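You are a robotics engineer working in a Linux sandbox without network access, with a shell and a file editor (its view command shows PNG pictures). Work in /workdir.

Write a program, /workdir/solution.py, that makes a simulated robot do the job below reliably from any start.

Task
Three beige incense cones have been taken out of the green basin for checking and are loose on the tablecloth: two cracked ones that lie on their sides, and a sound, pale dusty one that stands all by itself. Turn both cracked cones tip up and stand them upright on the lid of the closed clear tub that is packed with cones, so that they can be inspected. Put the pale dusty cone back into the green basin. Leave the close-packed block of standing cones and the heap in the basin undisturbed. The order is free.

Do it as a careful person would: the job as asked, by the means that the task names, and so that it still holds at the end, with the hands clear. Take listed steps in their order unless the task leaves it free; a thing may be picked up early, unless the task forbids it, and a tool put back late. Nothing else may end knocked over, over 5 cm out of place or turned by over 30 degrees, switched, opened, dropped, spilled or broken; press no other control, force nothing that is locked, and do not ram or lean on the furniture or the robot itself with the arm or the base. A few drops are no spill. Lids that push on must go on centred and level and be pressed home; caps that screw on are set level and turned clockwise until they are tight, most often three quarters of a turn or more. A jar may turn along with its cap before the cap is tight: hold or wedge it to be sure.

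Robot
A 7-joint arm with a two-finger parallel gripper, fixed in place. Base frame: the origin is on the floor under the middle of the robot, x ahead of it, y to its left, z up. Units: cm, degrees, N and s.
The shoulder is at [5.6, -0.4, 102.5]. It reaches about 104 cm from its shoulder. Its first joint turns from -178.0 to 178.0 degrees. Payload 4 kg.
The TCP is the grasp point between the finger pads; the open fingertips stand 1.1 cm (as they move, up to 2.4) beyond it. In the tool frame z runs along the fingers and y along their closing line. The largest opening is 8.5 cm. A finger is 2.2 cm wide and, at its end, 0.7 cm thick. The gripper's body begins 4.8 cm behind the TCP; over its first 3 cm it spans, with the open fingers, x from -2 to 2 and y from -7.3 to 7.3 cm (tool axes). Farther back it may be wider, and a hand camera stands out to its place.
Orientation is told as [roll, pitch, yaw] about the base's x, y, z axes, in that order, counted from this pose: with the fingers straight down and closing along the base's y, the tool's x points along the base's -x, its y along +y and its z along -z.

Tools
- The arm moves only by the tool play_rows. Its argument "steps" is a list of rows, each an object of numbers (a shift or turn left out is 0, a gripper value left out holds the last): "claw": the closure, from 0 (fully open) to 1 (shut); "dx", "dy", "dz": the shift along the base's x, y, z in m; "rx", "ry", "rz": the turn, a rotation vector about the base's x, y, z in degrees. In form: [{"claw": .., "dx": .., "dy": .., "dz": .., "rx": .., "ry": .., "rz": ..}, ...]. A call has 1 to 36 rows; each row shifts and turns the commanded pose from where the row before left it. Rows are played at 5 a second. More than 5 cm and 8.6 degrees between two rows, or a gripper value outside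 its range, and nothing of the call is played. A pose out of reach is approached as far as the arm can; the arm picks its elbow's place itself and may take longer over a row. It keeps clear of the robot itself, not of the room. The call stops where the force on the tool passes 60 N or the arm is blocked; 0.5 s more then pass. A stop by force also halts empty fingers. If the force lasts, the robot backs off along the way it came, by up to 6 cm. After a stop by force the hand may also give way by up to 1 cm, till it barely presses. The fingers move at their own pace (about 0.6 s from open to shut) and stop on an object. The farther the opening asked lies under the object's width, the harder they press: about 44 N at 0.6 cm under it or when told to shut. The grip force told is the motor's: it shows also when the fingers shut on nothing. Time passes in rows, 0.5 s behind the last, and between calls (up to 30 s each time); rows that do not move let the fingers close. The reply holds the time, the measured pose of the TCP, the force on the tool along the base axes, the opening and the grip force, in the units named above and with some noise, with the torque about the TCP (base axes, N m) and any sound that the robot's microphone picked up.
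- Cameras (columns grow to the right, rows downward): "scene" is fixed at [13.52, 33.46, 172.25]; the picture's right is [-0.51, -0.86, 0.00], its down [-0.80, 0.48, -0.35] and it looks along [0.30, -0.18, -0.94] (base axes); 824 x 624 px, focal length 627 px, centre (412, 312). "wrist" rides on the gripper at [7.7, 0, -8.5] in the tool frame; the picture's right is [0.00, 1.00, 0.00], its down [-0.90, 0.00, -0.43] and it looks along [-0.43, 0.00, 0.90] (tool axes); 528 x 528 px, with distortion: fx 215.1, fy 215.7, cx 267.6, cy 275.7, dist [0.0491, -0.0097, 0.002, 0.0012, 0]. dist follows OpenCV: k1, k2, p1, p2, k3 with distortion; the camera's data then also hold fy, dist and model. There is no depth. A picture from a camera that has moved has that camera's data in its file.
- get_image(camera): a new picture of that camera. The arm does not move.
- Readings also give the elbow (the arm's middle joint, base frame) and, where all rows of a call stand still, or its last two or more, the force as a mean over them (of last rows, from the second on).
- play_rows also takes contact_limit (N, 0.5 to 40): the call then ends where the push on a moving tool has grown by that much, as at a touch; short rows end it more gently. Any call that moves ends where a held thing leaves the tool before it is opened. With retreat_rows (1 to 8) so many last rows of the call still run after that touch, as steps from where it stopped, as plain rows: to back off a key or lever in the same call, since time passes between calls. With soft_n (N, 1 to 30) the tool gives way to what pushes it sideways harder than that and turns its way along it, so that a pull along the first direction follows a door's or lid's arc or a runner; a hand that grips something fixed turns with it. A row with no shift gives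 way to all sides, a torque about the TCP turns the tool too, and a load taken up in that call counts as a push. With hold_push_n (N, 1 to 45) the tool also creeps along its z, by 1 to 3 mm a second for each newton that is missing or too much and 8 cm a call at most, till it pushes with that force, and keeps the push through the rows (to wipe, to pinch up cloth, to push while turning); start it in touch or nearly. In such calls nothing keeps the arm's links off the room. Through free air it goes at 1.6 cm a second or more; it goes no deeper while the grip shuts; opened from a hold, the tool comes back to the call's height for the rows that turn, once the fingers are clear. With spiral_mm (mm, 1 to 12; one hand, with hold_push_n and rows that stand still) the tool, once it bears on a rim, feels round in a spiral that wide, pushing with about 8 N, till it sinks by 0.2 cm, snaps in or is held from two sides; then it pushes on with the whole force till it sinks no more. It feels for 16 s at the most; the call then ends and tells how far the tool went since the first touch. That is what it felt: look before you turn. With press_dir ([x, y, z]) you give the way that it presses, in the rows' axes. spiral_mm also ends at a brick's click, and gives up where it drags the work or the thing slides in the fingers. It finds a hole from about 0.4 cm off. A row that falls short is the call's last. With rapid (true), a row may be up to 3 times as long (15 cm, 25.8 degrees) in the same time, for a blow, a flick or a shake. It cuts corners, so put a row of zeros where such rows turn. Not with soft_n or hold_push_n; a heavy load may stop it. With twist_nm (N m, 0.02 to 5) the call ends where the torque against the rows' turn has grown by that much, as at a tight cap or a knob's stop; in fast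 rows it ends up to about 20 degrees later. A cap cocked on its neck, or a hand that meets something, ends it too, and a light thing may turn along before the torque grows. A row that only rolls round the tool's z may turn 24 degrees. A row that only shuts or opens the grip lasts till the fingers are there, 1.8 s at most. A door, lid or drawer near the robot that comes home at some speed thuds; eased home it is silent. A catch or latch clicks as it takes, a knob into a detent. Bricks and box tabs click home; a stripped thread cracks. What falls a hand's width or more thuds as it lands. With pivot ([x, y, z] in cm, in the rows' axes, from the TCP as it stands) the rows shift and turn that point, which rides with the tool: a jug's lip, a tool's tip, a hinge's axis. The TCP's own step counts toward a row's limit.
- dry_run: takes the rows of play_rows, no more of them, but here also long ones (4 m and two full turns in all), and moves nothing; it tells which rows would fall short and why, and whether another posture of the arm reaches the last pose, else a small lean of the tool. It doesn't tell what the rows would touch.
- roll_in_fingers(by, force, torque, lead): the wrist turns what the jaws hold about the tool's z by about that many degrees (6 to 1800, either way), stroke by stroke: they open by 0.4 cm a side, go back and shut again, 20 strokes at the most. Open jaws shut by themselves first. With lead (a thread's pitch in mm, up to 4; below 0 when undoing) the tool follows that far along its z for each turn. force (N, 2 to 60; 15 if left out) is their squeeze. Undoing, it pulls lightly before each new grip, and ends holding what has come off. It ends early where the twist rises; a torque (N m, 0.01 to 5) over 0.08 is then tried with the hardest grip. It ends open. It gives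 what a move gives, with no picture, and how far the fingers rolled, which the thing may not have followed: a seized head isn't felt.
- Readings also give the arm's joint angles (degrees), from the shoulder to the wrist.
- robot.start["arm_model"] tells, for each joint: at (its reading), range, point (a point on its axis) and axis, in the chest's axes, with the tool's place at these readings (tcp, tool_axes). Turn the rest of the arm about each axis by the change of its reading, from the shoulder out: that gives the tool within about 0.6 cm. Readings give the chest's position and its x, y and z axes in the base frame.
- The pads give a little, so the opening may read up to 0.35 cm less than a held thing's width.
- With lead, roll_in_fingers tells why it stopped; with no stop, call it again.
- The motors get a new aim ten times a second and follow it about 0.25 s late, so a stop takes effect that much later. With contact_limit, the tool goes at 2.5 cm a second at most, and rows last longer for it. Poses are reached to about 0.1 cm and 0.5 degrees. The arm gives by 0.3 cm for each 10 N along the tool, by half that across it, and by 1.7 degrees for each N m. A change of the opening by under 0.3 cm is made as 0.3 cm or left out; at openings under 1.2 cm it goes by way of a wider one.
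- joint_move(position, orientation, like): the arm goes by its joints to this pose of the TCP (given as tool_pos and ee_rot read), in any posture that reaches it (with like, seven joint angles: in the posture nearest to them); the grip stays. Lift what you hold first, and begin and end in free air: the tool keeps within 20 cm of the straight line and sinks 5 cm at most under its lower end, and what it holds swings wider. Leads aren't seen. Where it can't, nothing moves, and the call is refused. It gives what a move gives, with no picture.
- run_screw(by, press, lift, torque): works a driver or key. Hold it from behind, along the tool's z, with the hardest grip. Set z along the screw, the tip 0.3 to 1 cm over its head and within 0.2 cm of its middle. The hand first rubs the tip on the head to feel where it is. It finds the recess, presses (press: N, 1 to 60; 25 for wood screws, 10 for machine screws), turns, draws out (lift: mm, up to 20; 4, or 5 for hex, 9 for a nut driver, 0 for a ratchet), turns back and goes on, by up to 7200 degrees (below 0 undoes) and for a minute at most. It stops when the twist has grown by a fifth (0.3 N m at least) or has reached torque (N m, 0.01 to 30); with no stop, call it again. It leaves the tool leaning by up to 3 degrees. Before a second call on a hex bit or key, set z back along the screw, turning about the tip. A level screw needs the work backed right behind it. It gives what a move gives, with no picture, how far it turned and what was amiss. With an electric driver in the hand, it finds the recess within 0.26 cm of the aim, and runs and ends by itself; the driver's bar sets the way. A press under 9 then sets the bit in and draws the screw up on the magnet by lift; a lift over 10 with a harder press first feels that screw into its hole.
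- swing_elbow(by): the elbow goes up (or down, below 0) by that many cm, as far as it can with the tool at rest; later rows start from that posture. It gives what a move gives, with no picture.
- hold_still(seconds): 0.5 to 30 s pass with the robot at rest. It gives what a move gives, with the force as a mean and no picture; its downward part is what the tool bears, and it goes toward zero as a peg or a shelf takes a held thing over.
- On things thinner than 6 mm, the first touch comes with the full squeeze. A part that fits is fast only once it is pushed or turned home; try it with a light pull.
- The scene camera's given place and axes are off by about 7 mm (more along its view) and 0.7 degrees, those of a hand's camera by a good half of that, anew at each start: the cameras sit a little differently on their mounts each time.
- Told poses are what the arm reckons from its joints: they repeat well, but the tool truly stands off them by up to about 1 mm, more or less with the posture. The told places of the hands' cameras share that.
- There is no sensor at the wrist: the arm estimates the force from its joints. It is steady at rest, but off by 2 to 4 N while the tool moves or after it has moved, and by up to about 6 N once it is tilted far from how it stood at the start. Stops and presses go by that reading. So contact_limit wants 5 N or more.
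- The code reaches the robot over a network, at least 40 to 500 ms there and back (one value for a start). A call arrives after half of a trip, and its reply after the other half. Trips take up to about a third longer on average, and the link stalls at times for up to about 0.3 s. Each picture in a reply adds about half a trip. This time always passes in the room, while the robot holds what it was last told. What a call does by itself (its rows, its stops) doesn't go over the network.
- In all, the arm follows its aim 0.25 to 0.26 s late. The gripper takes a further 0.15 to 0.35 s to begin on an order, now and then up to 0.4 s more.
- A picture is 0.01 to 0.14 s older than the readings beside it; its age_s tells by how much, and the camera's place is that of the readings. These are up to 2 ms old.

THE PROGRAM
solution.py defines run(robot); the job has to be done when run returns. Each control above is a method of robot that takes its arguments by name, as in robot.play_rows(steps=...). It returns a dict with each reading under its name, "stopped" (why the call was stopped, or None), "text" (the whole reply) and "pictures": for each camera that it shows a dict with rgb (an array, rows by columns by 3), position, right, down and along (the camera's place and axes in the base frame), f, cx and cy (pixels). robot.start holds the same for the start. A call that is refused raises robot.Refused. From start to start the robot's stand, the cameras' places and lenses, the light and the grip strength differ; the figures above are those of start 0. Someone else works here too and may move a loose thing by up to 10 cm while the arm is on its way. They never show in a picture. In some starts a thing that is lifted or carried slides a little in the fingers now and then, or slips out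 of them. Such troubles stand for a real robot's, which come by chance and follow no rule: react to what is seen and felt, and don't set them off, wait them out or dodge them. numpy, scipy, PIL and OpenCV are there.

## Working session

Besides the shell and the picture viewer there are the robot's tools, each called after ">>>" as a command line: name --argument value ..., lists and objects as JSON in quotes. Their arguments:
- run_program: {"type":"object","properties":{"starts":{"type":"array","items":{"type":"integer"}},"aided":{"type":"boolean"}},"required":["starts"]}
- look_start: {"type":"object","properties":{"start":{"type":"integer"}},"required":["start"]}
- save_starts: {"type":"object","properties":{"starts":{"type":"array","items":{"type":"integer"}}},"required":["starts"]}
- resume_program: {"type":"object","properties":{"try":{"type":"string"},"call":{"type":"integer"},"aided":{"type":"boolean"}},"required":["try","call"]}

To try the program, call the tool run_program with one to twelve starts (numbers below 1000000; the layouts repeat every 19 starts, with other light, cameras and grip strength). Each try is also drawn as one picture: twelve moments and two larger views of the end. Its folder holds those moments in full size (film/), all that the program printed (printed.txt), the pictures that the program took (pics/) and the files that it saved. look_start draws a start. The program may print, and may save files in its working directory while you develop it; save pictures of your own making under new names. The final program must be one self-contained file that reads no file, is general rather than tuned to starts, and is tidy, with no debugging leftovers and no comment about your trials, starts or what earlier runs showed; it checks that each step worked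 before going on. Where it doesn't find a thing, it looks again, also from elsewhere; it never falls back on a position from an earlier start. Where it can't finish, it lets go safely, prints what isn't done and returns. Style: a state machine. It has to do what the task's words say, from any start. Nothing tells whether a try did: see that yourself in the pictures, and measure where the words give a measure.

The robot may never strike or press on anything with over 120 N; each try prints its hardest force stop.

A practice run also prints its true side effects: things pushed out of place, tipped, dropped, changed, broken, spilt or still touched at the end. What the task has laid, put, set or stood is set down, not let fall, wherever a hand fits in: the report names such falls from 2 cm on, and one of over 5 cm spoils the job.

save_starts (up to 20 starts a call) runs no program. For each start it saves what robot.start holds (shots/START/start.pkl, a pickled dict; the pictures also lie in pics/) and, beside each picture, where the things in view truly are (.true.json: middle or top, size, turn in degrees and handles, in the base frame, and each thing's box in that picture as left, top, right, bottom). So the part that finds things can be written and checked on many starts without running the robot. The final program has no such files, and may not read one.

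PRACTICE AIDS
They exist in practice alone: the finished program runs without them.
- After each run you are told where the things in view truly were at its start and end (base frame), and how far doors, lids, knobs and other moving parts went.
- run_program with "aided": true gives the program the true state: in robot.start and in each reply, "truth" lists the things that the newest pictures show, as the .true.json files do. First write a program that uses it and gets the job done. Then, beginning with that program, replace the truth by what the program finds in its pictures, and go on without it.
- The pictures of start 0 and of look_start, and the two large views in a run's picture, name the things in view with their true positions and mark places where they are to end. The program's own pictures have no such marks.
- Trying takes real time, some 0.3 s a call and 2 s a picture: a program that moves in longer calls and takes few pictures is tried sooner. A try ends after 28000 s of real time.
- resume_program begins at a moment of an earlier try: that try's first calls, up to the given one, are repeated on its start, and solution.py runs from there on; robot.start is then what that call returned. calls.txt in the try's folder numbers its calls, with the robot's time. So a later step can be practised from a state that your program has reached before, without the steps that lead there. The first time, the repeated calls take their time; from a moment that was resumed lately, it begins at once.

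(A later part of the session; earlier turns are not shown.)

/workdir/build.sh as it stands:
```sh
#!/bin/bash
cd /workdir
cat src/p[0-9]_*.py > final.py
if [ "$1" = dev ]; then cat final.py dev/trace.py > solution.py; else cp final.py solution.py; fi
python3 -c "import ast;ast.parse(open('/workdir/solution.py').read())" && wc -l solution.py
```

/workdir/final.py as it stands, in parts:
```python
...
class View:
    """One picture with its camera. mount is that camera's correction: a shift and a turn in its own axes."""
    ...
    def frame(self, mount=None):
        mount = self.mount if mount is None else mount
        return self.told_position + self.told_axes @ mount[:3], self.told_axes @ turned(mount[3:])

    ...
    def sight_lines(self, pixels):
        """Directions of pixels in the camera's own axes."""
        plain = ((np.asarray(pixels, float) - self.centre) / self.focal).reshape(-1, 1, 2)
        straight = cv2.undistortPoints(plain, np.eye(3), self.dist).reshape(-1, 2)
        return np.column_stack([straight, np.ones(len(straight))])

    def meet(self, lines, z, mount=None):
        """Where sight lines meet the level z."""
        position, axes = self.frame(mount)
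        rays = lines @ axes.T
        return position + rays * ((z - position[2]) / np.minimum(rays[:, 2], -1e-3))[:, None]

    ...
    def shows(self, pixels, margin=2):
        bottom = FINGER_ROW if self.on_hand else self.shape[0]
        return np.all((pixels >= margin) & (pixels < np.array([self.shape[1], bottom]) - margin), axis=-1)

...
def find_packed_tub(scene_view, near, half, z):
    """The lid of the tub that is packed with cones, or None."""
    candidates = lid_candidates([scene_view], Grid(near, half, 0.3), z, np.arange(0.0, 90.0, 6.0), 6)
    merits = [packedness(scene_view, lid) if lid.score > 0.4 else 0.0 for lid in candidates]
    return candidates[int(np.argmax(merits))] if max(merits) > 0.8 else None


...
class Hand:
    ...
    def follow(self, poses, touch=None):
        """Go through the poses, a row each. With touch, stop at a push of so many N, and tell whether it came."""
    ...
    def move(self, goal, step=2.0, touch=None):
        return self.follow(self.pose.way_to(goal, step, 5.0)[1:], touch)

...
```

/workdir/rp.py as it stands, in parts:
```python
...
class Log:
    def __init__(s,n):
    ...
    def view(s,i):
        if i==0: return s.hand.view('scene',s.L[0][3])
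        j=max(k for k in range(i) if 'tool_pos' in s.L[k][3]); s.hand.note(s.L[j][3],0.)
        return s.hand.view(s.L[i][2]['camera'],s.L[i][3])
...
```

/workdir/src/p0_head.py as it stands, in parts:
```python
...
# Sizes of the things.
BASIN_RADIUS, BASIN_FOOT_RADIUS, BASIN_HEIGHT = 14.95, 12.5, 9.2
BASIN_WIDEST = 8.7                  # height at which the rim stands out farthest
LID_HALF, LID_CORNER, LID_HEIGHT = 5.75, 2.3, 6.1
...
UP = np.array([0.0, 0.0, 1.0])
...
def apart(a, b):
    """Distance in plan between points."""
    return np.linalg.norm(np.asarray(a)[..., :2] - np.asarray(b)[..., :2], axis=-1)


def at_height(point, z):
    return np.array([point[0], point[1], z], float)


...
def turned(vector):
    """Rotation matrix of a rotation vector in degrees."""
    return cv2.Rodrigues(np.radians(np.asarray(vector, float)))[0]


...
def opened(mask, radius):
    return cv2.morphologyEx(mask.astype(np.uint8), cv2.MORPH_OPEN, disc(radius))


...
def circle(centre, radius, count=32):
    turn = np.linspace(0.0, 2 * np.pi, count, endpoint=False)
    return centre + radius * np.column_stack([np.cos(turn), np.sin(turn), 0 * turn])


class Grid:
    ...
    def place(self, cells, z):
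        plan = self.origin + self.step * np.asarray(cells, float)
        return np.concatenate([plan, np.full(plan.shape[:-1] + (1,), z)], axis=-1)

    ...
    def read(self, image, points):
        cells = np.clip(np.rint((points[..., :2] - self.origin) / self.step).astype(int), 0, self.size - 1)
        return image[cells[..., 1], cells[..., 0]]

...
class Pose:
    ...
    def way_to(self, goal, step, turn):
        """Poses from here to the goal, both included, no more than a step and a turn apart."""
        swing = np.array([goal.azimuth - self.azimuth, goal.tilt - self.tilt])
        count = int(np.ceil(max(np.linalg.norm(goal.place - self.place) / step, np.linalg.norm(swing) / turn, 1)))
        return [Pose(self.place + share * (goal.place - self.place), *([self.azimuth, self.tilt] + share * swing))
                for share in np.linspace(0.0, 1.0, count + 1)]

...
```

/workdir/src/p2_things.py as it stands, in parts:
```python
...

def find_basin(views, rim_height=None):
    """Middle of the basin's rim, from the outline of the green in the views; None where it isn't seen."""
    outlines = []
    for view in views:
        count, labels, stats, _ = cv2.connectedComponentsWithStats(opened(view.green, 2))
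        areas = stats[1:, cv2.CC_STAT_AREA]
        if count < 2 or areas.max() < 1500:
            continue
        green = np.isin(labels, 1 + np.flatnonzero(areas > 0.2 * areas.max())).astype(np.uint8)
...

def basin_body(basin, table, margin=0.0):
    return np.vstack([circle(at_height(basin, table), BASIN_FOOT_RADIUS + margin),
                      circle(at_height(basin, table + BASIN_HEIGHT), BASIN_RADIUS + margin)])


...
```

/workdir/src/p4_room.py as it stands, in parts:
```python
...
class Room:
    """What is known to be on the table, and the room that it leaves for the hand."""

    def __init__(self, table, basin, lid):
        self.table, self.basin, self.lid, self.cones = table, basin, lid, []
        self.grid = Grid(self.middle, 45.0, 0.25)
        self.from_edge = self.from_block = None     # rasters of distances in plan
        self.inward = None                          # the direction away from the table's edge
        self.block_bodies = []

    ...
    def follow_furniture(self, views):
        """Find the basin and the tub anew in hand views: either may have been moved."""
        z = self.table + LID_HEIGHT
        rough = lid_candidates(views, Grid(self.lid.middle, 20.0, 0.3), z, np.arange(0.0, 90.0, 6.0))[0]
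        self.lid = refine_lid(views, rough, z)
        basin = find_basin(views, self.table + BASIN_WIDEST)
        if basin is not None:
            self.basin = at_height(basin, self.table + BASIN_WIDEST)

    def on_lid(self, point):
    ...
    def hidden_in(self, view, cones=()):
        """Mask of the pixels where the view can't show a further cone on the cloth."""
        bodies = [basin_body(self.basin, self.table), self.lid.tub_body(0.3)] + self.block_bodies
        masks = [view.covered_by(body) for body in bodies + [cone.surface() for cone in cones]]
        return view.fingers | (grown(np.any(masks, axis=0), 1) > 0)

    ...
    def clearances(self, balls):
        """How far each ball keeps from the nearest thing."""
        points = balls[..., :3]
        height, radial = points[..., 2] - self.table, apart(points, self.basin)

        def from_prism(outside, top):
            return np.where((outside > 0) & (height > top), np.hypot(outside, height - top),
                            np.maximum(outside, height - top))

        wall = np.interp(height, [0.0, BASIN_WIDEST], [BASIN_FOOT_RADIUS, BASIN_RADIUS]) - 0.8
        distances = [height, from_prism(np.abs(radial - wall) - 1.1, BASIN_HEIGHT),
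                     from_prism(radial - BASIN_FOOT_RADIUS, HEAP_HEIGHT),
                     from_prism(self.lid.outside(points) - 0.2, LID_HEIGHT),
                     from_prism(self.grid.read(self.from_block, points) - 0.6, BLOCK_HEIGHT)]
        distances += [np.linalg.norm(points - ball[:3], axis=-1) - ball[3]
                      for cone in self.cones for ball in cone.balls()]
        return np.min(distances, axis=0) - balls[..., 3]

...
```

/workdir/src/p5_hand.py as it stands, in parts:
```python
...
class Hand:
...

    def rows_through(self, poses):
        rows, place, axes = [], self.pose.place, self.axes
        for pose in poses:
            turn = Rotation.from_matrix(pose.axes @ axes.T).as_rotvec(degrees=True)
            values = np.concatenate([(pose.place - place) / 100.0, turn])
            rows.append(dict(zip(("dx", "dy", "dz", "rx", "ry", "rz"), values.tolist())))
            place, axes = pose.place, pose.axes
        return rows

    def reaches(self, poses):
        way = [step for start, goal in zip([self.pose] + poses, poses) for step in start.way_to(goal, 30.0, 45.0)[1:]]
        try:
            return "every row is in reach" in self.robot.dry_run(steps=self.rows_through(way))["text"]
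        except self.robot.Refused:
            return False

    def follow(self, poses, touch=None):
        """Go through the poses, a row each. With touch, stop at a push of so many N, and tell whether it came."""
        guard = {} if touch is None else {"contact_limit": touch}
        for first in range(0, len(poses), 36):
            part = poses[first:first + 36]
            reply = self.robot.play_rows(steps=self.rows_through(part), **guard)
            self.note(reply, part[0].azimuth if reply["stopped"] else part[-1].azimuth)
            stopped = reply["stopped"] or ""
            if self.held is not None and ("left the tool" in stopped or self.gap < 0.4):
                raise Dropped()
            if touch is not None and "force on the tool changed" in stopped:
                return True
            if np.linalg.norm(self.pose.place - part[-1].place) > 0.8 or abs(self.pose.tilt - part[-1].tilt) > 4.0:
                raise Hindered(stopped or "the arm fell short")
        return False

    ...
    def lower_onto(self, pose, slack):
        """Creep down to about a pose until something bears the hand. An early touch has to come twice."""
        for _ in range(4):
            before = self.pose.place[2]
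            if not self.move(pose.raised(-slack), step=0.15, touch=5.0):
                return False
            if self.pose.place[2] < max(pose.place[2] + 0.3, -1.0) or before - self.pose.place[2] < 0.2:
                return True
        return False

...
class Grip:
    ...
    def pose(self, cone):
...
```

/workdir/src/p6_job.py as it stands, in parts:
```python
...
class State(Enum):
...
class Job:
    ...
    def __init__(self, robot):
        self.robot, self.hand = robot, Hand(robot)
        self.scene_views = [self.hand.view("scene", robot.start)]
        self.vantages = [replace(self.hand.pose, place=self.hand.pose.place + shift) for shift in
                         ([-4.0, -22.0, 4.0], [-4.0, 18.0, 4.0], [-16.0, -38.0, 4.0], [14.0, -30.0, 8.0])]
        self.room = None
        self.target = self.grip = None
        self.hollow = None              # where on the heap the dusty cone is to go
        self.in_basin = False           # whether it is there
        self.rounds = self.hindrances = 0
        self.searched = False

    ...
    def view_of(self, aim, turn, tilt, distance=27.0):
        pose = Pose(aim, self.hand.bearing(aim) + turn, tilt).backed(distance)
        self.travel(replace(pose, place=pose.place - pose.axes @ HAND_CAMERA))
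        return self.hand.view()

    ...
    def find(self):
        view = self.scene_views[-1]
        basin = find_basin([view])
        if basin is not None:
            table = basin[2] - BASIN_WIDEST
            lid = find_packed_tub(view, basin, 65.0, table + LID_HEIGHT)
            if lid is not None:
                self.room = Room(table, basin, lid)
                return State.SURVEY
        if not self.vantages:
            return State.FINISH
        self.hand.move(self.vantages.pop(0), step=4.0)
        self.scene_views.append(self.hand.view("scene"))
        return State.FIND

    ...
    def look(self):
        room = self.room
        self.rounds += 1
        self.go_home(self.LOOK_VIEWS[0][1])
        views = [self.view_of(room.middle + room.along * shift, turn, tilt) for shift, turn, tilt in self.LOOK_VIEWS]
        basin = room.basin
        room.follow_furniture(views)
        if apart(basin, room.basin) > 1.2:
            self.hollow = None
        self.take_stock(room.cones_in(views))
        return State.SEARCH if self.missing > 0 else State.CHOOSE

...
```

View /workdir/v/a.jpg

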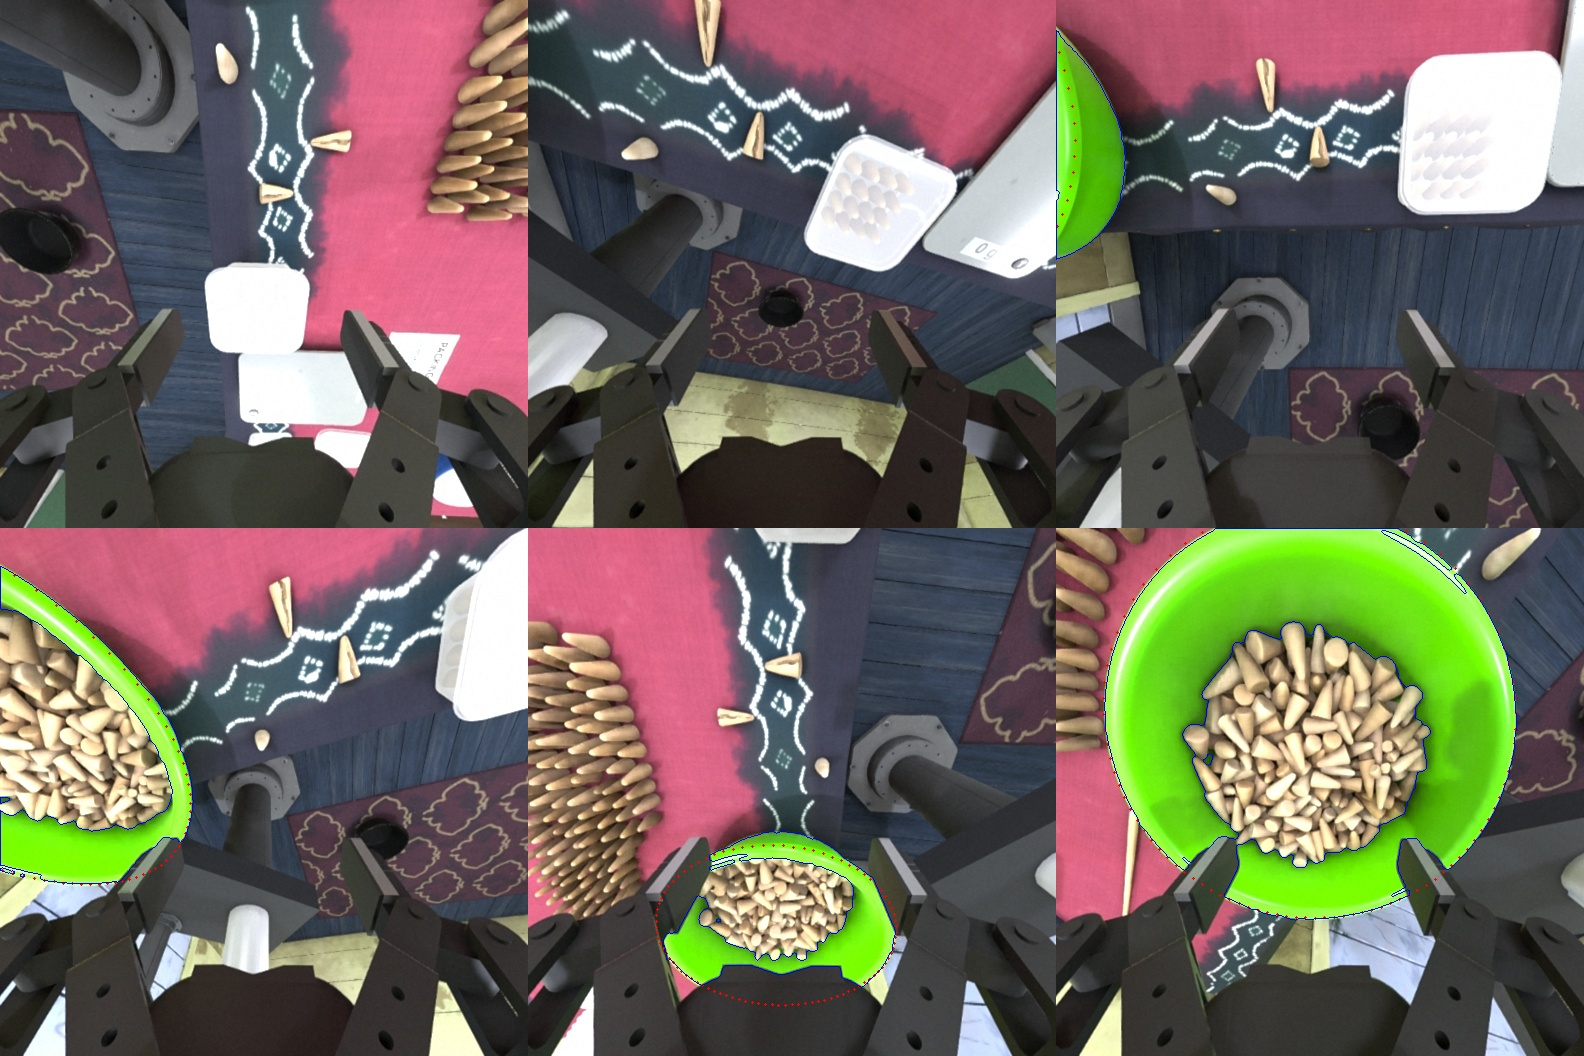

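```bash
cd /workdir && python3 - <<'EOF'
p='src/p2_things.py'; s=open(p).read()
a=s.index("def find_basin"); b=s.index("def basin_body")
s=s[:a]+'''def green_outline(view):
    """Sight lines along the outside of the basin, as far as the view shows it."""
    count, labels, stats, _ = cv2.connectedComponentsWithStats(opened(view.green, 2))
    areas = stats[1:, cv2.CC_STAT_AREA]
    if count < 2 or areas.max() < 1500:
        return None
    green = np.isin(labels, 1 + np.flatnonzero(areas > 0.2 * areas.max())).astype(np.uint8)
    edge = np.vstack(cv2.findContours(green, cv2.RETR_EXTERNAL, cv2.CHAIN_APPROX_NONE)[0])
    hull, edge = cv2.convexHull(edge), edge.reshape(-1, 2)[::3].astype(float)
    outer = np.array([cv2.pointPolygonTest(hull, tuple(pixel), True) < 1.5 for pixel in edge])
    edge = edge[outer & view.shows(edge, 4)]
    return view.sight_lines(edge) if len(edge) > 40 else None


def fit_basin(views, guess, free_height=False):
    """The middle of the basin's foot that explains its outline in the views, or None."""
    outlines = [(view, lines) for view in views if (lines := green_outline(view)) is not None]

    def residuals(shift):
        foot = guess + shift * [1.0, 1.0, free_height]
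        errors = [np.min([apart(view.meet(lines, foot[2] + height), foot) - radius
                          for height, radius in BASIN_PROFILE], axis=0) for view, lines in outlines]
        return np.concatenate(errors + [0.02 * shift])

    if not outlines:
        return None
    fit = least_squares(residuals, np.zeros(3), loss="soft_l1", f_scale=0.5)
    fit = least_squares(residuals, fit.x, loss="cauchy", f_scale=0.2)
    return guess + fit.x if np.mean(np.abs(fit.fun) < 0.4) > 0.6 else None


def find_basin(scene_view):
    """The middle of the basin's foot; its size in the picture tells the table's height. None where it isn't seen."""
    lines = green_outline(scene_view)
    if lines is None:
        return None
    camera = scene_view.frame()[0]
    rim = scene_view.meet(lines, camera[2] - 50.0)
    x, y, rest = np.linalg.lstsq(np.column_stack([2 * rim[:, :2], np.ones(len(rim))]),
                                 np.sum(rim[:, :2] ** 2, axis=1), rcond=None)[0]
    middle = camera + (np.array([x, y, rim[0, 2]]) - camera) * BASIN_RADIUS / np.sqrt(rest + x * x + y * y)
    return fit_basin([scene_view], middle - UP * BASIN_PROFILE[-1][0], free_height=True)


'''+s[b:]
s=s.replace('''def basin_body(basin, table, margin=0.0):
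    return np.vstack([circle(at_height(basin, table), BASIN_FOOT_RADIUS + margin),
                      circle(at_height(basin, table + BASIN_HEIGHT), BASIN_RADIUS + margin)])
''','''def basin_body(basin):
    return np.vstack([circle(basin + UP * height, radius) for height, radius in BASIN_PROFILE]
                     + [circle(basin + UP * BASIN_HEIGHT, BASIN_RADIUS)])
''')
open(p,'w').write(s)
EOF
python3 - <<'EOF'
exec(''.join(open(f'/workdir/src/{n}.py').read() for n in('p0_head','p1_view','p2_things')))
import json,glob
np.set_printoptions(precision=2,suppress=True,linewidth=200)
mw=np.array([0.35,0.29,0.36,-0.11,-0.31,-0.18])
for f in sorted(glob.glob('/workdir/runs/007_start0/pics/*wrist.png'))[1:14]:
    p=json.load(open(f[:-3]+'json')); p['rgb']=cv2.imread(f)[...,::-1].copy()
    v=View(p,mw,True); l=green_outline(v)
    if l is None: continue
    print(f[-14:],[(h,round(float(apart(v.meet(l,76.1+h),[33.8,35.4]).min()),2)) for h in (0,.5,1,1.5,2,3,4,5,6,7,8,8.7)])
EOF
```

```text
/010_wrist.png [(0, 10.53), (0.5, 10.98), (1, 11.42), (1.5, 11.66), (2, 11.8), (3, 12.11), (4, 12.46), (5, 12.93), (6, 13.5), (7, 14.16), (8, 14.9), (8.7, 15.46)]
/012_wrist.png [(0, 11.09), (0.5, 11.32), (1, 11.56), (1.5, 11.79), (2, 12.03), (3, 12.51), (4, 12.99), (5, 13.47), (6, 13.95), (7, 14.43), (8, 14.85), (8.7, 15.03)]
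/019_wrist.png [(0, 19.28), (0.5, 19.02), (1, 18.76), (1.5, 18.5), (2, 18.24), (3, 17.73), (4, 17.21), (5, 16.69), (6, 16.18), (7, 15.66), (8, 15.14), (8.7, 14.67)]
/021_wrist.png [(0, 22.49), (0.5, 22.05), (1, 21.6), (1.5, 21.16), (2, 20.71), (3, 19.82), (4, 18.93), (5, 18.03), (6, 17.14), (7, 16.25), (8, 15.36), (8.7, 14.73)]
/023_wrist.png [(0, 19.46), (0.5, 19.19), (1, 18.93), (1.5, 18.66), (2, 18.4), (3, 17.87), (4, 17.34), (5, 16.81), (6, 16.26), (7, 15.72), (8, 15.18), (8.7, 14.75)]
/037_wrist.png [(0, 10.61), (0.5, 11.05), (1, 11.47), (1.5, 11.74), (2, 11.86), (3, 12.13), (4, 12.51), (5, 13.0), (6, 13.58), (7, 14.24), (8, 14.98), (8.7, 15.53)]
/039_wrist.png [(0, 11.09), (0.5, 11.33), (1, 11.57), (1.5, 11.8), (2, 12.04), (3, 12.51), (4, 12.98), (5, 13.46), (6, 13.94), (7, 14.42), (8, 14.84), (8.7, 15.03)]
```

```bash
cd /workdir && python3 - <<'EOF'
def sub(p,*pairs):
    s=open(p).read()
    for a,b in pairs:
        assert a in s,(p,a); s=s.replace(a,b)
    open(p,'w').write(s)
open('ed.py','w').write('''def sub(p,*pairs):
    p='/workdir/'+p; s=open(p).read()
    for a,b in pairs:
        assert a in s,(p,a); s=s.replace(a,b)
    open(p,'w').write(s)
def between(p,start,end,new):
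    p='/workdir/'+p; s=open(p).read(); a=s.index(start); b=s.index(end,a+1) if end else len(s)
    open(p,'w').write(s[:a]+new+s[b:])
''')
sub('src/p0_head.py',("14.95, 12.5, 9.2","14.95, 11.5, 9.2"),("BASIN_WIDEST = 8.7                  # height at which the rim stands out farthest","BASIN_PROFILE = ((1.3, 11.55), (3.0, 12.1), (8.7, BASIN_RADIUS))      # heights and radii of its outline"))
sub('src/p4_room.py',("""        basin = find_basin(views, self.table + BASIN_WIDEST)
        if basin is not None:
            self.basin = at_height(basin, self.table + BASIN_WIDEST)
""","""        self.basin = at_height(self.basin, self.table)
        if (basin := fit_basin(views, self.basin)) is not None:
            self.basin = basin
"""),("basin_body(self.basin, self.table)","basin_body(self.basin)"),("[0.0, BASIN_WIDEST]","[0.0, BASIN_HEIGHT - 1.0]"),
("    def __init__(self, table, basin, lid):\n        self.table, self.basin, self.lid, self.cones = table, basin, lid, []","    def __init__(self, basin, lid):\n        self.table, self.basin, self.lid, self.cones = basin[2], basin, lid, []"))
sub('src/p6_job.py',("""        basin = find_basin([view])
        if basin is not None:
            table = basin[2] - BASIN_WIDEST
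            lid = find_packed_tub(view, basin, 65.0, table + LID_HEIGHT)
            if lid is not None:
                self.room = Room(table, basin, lid)
                return State.SURVEY
""","""        basin = find_basin(view)
        lid = None if basin is None else find_packed_tub(view, basin, 65.0, basin[2] + LID_HEIGHT)
        if lid is not None:
            self.room = Room(basin, lid)
            return State.SURVEY
"""),
("        views = [self.view_of(room.middle + room.along * shift, turn, tilt) for shift, turn, tilt in self.LOOK_VIEWS]\n",
"        aim = room.middle + room.inward * 2.5\n        views = [self.view_of(aim + room.along * shift, turn, tilt) for shift, turn, tilt in self.LOOK_VIEWS]\n"))
sub('src/p5_hand.py',("""        guard = {} if touch is None else {"contact_limit": touch}
""","""        guard = {} if touch is None else {"contact_limit": touch}
        poses = self.steps_through(poses, 4.5, 7.8)
"""),("""    def rows_through(self, poses):""","""    def steps_through(self, poses, step, turn):
        return [pose for start, goal in zip([self.pose] + poses, poses) for pose in start.way_to(goal, step, turn)[1:]]

    def rows_through(self, poses):"""),
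("""        way = [step for start, goal in zip([self.pose] + poses, poses) for step in start.way_to(goal, 30.0, 45.0)[1:]]
        try:
            return "every row is in reach" in self.robot.dry_run(steps=self.rows_through(way))["text"]
""","""        rows = self.rows_through(self.steps_through(poses, 30.0, 45.0))
        try:
            return "every row is in reach" in self.robot.dry_run(steps=rows)["text"]
"""),("max(pose.place[2] + 0.3, -1.0)","pose.place[2] + 0.3"))
EOF
./build.sh dev && python3 - <<'EOF'
from rp import *
import json
for n in range(60):
    s=pickle.load(open(f'shots/{n}/start.pkl','rb')); v=View(s['pictures']['scene'],np.zeros(6),False)
    T=json.load(open(glob.glob(f'shots/{n}/**/*scene*.true.json',recursive=True)[0])); T=T if isinstance(T,list) else T['things']
    g=lambda name:np.array([t for t in T if t['name']==name][0]['centre'])
    b=find_basin(v); lid=None if b is None else find_packed_tub(v,b,65.,b[2]+LID_HEIGHT)
    print(n,None if b is None else b-at_height(g('basin'),76),None if lid is None else (lid.middle-g('tub lid'))[:2],s['tool_pos'],s['ee_rot'],end=' | ' if n%2==0 else '\n')
EOF
```

```text
1339 solution.py
0 [-0.43  0.66 -1.19] [-0.83  0.46] [41.59, 5.75, 108.92] [0.0, 0.0, 0.0] | 1 [0.98 0.26 1.56] [0.88 0.46] [32.85, 29.13, 109.14] [0.0, -0.1, 0.0]
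2 [-1.5  -0.46  0.96] [-1.3   0.24] [50.03, 23.76, 106.44] [0.0, 0.0, -0.1] | 3 [-0.06  1.36 -0.13] [-0.46  1.16] [44.9, -9.79, 112.64] [0.0, 0.0, 0.0]
4 [ 0.31 -0.34  1.21] [0.91 0.46] [37.09, -6.22, 115.34] [0.0, 0.0, 0.0] | 5 [ 0.34 -0.32 -0.94] [0.54 0.18] [43.5, 14.81, 112.26] [0.0, 0.0, 0.1]
6 [-0.57 -0.24 -0.7 ] [-0.67 -0.14] [28.19, 36.32, 109.05] [0.0, 0.0, 0.0] | 7 [-0.5  -0.04 -0.68] [0.   0.36] [36.49, 9.08, 115.91] [0.0, 0.0, 0.0]
8 [ 0.83 -0.61 -1.02] None [48.9, 12.31, 111.87] [-0.1, 0.0, 0.0] | 9 [ 0.7   0.05 -0.75] [1.   0.55] [42.96, 6.74, 114.28] [0.0, 0.0, 0.0]
10 [-1.29 -0.02 -0.9 ] [-1.09  0.38] [24.74, 38.56, 106.24] [0.0, 0.0, 0.0] | 11 [-0.13  1.03 -0.19] [-0.23  1.43] [45.03, -9.21, 111.32] [0.0, 0.1, 0.1]
12 [-0.47  0.23 -0.18] [-0.57  0.63] [42.37, 12.78, 113.09] [0.0, 0.0, 0.1] | 13 [ 0.3  -1.08 -0.87] [ 0.2  -0.88] [44.82, 10.28, 110.75] [0.0, -0.1, -0.1]
14 [-0.77 -0.32 -0.37] [-1.17 -0.22] [43.35, 15.4, 110.49] [-0.1, -0.1, 0.1] | 15 [-0.08 -0.65  0.99] [ 0.12 -0.25] [19.55, 40.51, 108.91] [0.0, 0.0, 0.0]
16 [-0.9  -1.55 -0.22] [-0.4  -0.85] [29.78, 35.03, 110.18] [0.0, 0.0, 0.1] | 17 [ 0.01 -0.09  0.21] [0.51 0.31] [42.62, -9.84, 110.73] [0.0, 0.0, -0.2]
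18 [ 0.62 -1.41 -0.62] [ 0.82 -1.61] [33.65, 16.88, 116.87] [0.1, 0.0, 0.0] | 19 [-0.77  1.27 -0.23] [-1.17  1.37] [18.07, 33.02, 111.75] [0.1, -0.1, 0.1]
20 [-0.53  0.48 -0.31] [-0.63  0.68] [20.54, 40.57, 110.83] [0.2, 0.2, -0.1] | 21 [-0.69 -0.4   2.53] [-0.19  0.6 ] [32.0, 33.02, 109.95] [0.1, 0.0, 0.0]
22 [0.44 1.19 0.16] [0.04 1.29] [25.9, 27.3, 116.5] [0.0, 0.0, 0.1] | 23 [ 0.74 -0.5  -0.2 ] [ 0.94 -0.1 ] [33.98, 16.22, 116.68] [0.0, 0.0, 0.0]
24 [ 0.27  0.39 -0.87] [0.27 0.29] [42.93, 16.47, 106.67] [0.0, 0.0, 0.0] | 25 [-0.13  1.03  0.23] [-0.23  1.13] [28.95, 24.01, 112.64] [0.0, 0.0, 0.1]
26 [-1.15 -0.12  0.62] None [45.16, 8.89, 106.92] [0.0, -0.1, 0.0] | 27 [-1.18 -1.47  0.43] [-0.98 -1.37] [24.03, 29.05, 115.68] [0.2, -0.1, 0.1]
28 [-0.16  0.05  0.53] [-0.56  0.25] [44.13, -12.83, 110.97] [0.0, 0.2, 0.1] | 29 [-0.31  0.5   0.72] [-0.71  0.6 ] [21.36, 30.93, 116.37] [0.0, 0.0, 0.1]
30 [ 0.98 -0.07 -0.75] [ 0.88 -0.27] [25.1, 35.81, 112.87] [0.0, 0.0, 0.0] | 31 [-1.34  0.61  1.1 ] [-1.74  0.71] [43.68, 32.23, 106.27] [0.0, 0.1, 0.1]
32 [ 0.16 -1.59 -0.87] [ 0.06 -1.39] [33.31, 17.46, 116.09] [0.0, 0.0, 0.0] | 33 [0.24 0.51 0.25] [0.44 0.91] [43.32, 15.37, 111.66] [0.0, 0.0, 0.1]
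34 [ 0.54 -0.28 -1.13] [ 0.44 -0.18] [28.75, 35.83, 109.57] [0.0, 0.1, 0.0] | 35 [ 2.22  0.03 -0.26] [ 1.82 -0.17] [36.78, 7.96, 113.61] [0.0, 0.0, 0.1]
36 [-0.73 -0.67  1.18] [-0.53 -0.27] [39.84, 22.91, 113.98] [0.0, 0.0, 0.0] | 37 [-0.08 -0.01 -1.56] [0.12 0.09] [35.39, 23.15, 106.76] [0.1, 0.0, 0.1]
38 [-0.02 -1.41  0.11] [-0.42 -1.61] [44.4, -6.39, 110.83] [0.1, -0.2, 0.0] | 39 [ 0.11  0.82 -0.64] [0.31 1.02] [45.57, -6.34, 110.75] [0.0, -0.1, 0.1]
40 [ 0.36 -1.53  0.62] [ 0.56 -1.13] [23.82, 39.33, 109.01] [0.0, 0.0, 0.1] | 41 [ 0.63 -0.2   0.9 ] [ 0.83 -0.1 ] [45.91, -2.59, 106.3] [0.0, 0.0, 0.0]
42 [ 0.21 -0.56 -1.  ] [ 0.41 -0.16] [23.71, 39.36, 106.87] [-0.1, 0.0, 0.0] | 43 [ 0.28 -0.81  1.96] [-0.12 -0.31] [48.87, 23.8, 108.27] [0.3, 0.0, -0.1]
44 [-0.68 -0.49  1.37] [-0.78 -0.09] [44.64, -11.1, 112.3] [0.0, 0.0, 0.0] | 45 [-1.1  -0.77 -0.42] [-0.9  -0.37] [36.64, 27.82, 114.15] [0.0, 0.0, 0.1]
46 [ 0.75 -0.91 -0.49] [ 0.45 -1.01] [52.48, 14.11, 108.73] [0.0, 0.0, -0.1] | 47 [-0.48  1.34  0.25] [-0.58  1.84] [44.64, -13.84, 107.46] [0.0, 0.0, 0.0]
48 [-0.67 -0.28  1.18] [-0.17  0.42] [42.32, 18.02, 109.34] [0.0, -0.1, 0.1] | 49 [ 0.72 -1.37 -0.67] [ 1.22 -0.97] [26.79, 26.42, 114.2] [0.0, 0.0, 0.0]
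50 [ 1.64 -0.91  0.75] [ 1.84 -0.51] [33.28, 17.62, 113.26] [0.0, 0.0, 0.0] | 51 [ 0.2  -0.2  -0.32] [0.1 0. ] [45.93, 2.21, 111.48] [-0.1, -0.1, 0.1]
52 [-0.09 -0.75 -1.43] [-0.19 -0.65] [45.85, 24.85, 104.23] [0.0, 0.0, 0.1] | 53 [-0.14  0.3   0.32] [-0.54  0.7 ] [34.87, 14.14, 115.11] [0.0, 0.0, 0.0]
54 [-1.2   0.11  0.81] [-1.3   0.21] [37.13, 6.25, 117.0] [0.0, 0.0, 0.0] | 55 [ 0.65 -1.01 -0.37] [ 0.55 -1.21] [36.15, 28.4, 107.33] [0.0, 0.0, 0.0]
56 [-1.14  0.8   1.15] [-1.24  1.5 ] [44.4, 31.32, 106.3] [0.0, 0.0, 0.0] | 57 [-1.22 -0.75  0.3 ] [-0.92 -0.25] [45.98, 0.54, 106.66] [0.0, 0.0, 0.0]
58 [-0.3   0.76 -0.05] [-0.    1.26] [38.09, 25.75, 116.69] [0.0, 0.0, 0.0] | 59 [-0.6  -1.06 -0.86] [-0.7  -1.26] [43.14, -15.9, 108.96] [0.0, 0.0, 0.1]
```

```bash
cd /workdir && python3 - <<'EOF'
from ed import *
sub('src/p6_job.py',("""        self.vantages = [replace(self.hand.pose, place=self.hand.pose.place + shift) for shift in
                         ([-4.0, -22.0, 4.0], [-4.0, 18.0, 4.0], [-16.0, -38.0, 4.0], [14.0, -30.0, 8.0])]
""","""        self.swings = [35.0, 25.0, -110.0, -25.0]        # of the arm about its base, out of the scene camera's way
"""),("""        if not self.vantages:
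            return State.FINISH
        self.hand.move(self.vantages.pop(0), step=4.0)
        self.scene_views.append(self.hand.view("scene"))
""","""        if not self.swings:
            return State.FINISH
        hand, swing = self.hand, self.swings.pop(0)
        hand.follow([Pose(hand.shoulder + turned(UP * angle) @ (hand.pose.place - hand.shoulder),
                          hand.pose.azimuth + angle, 0.0) for angle in np.linspace(0.0, swing, int(abs(swing) / 5) + 1)])
        self.scene_views.append(hand.view("scene"))
"""))
EOF
./build.sh dev
```

```text
1340 solution.py
```

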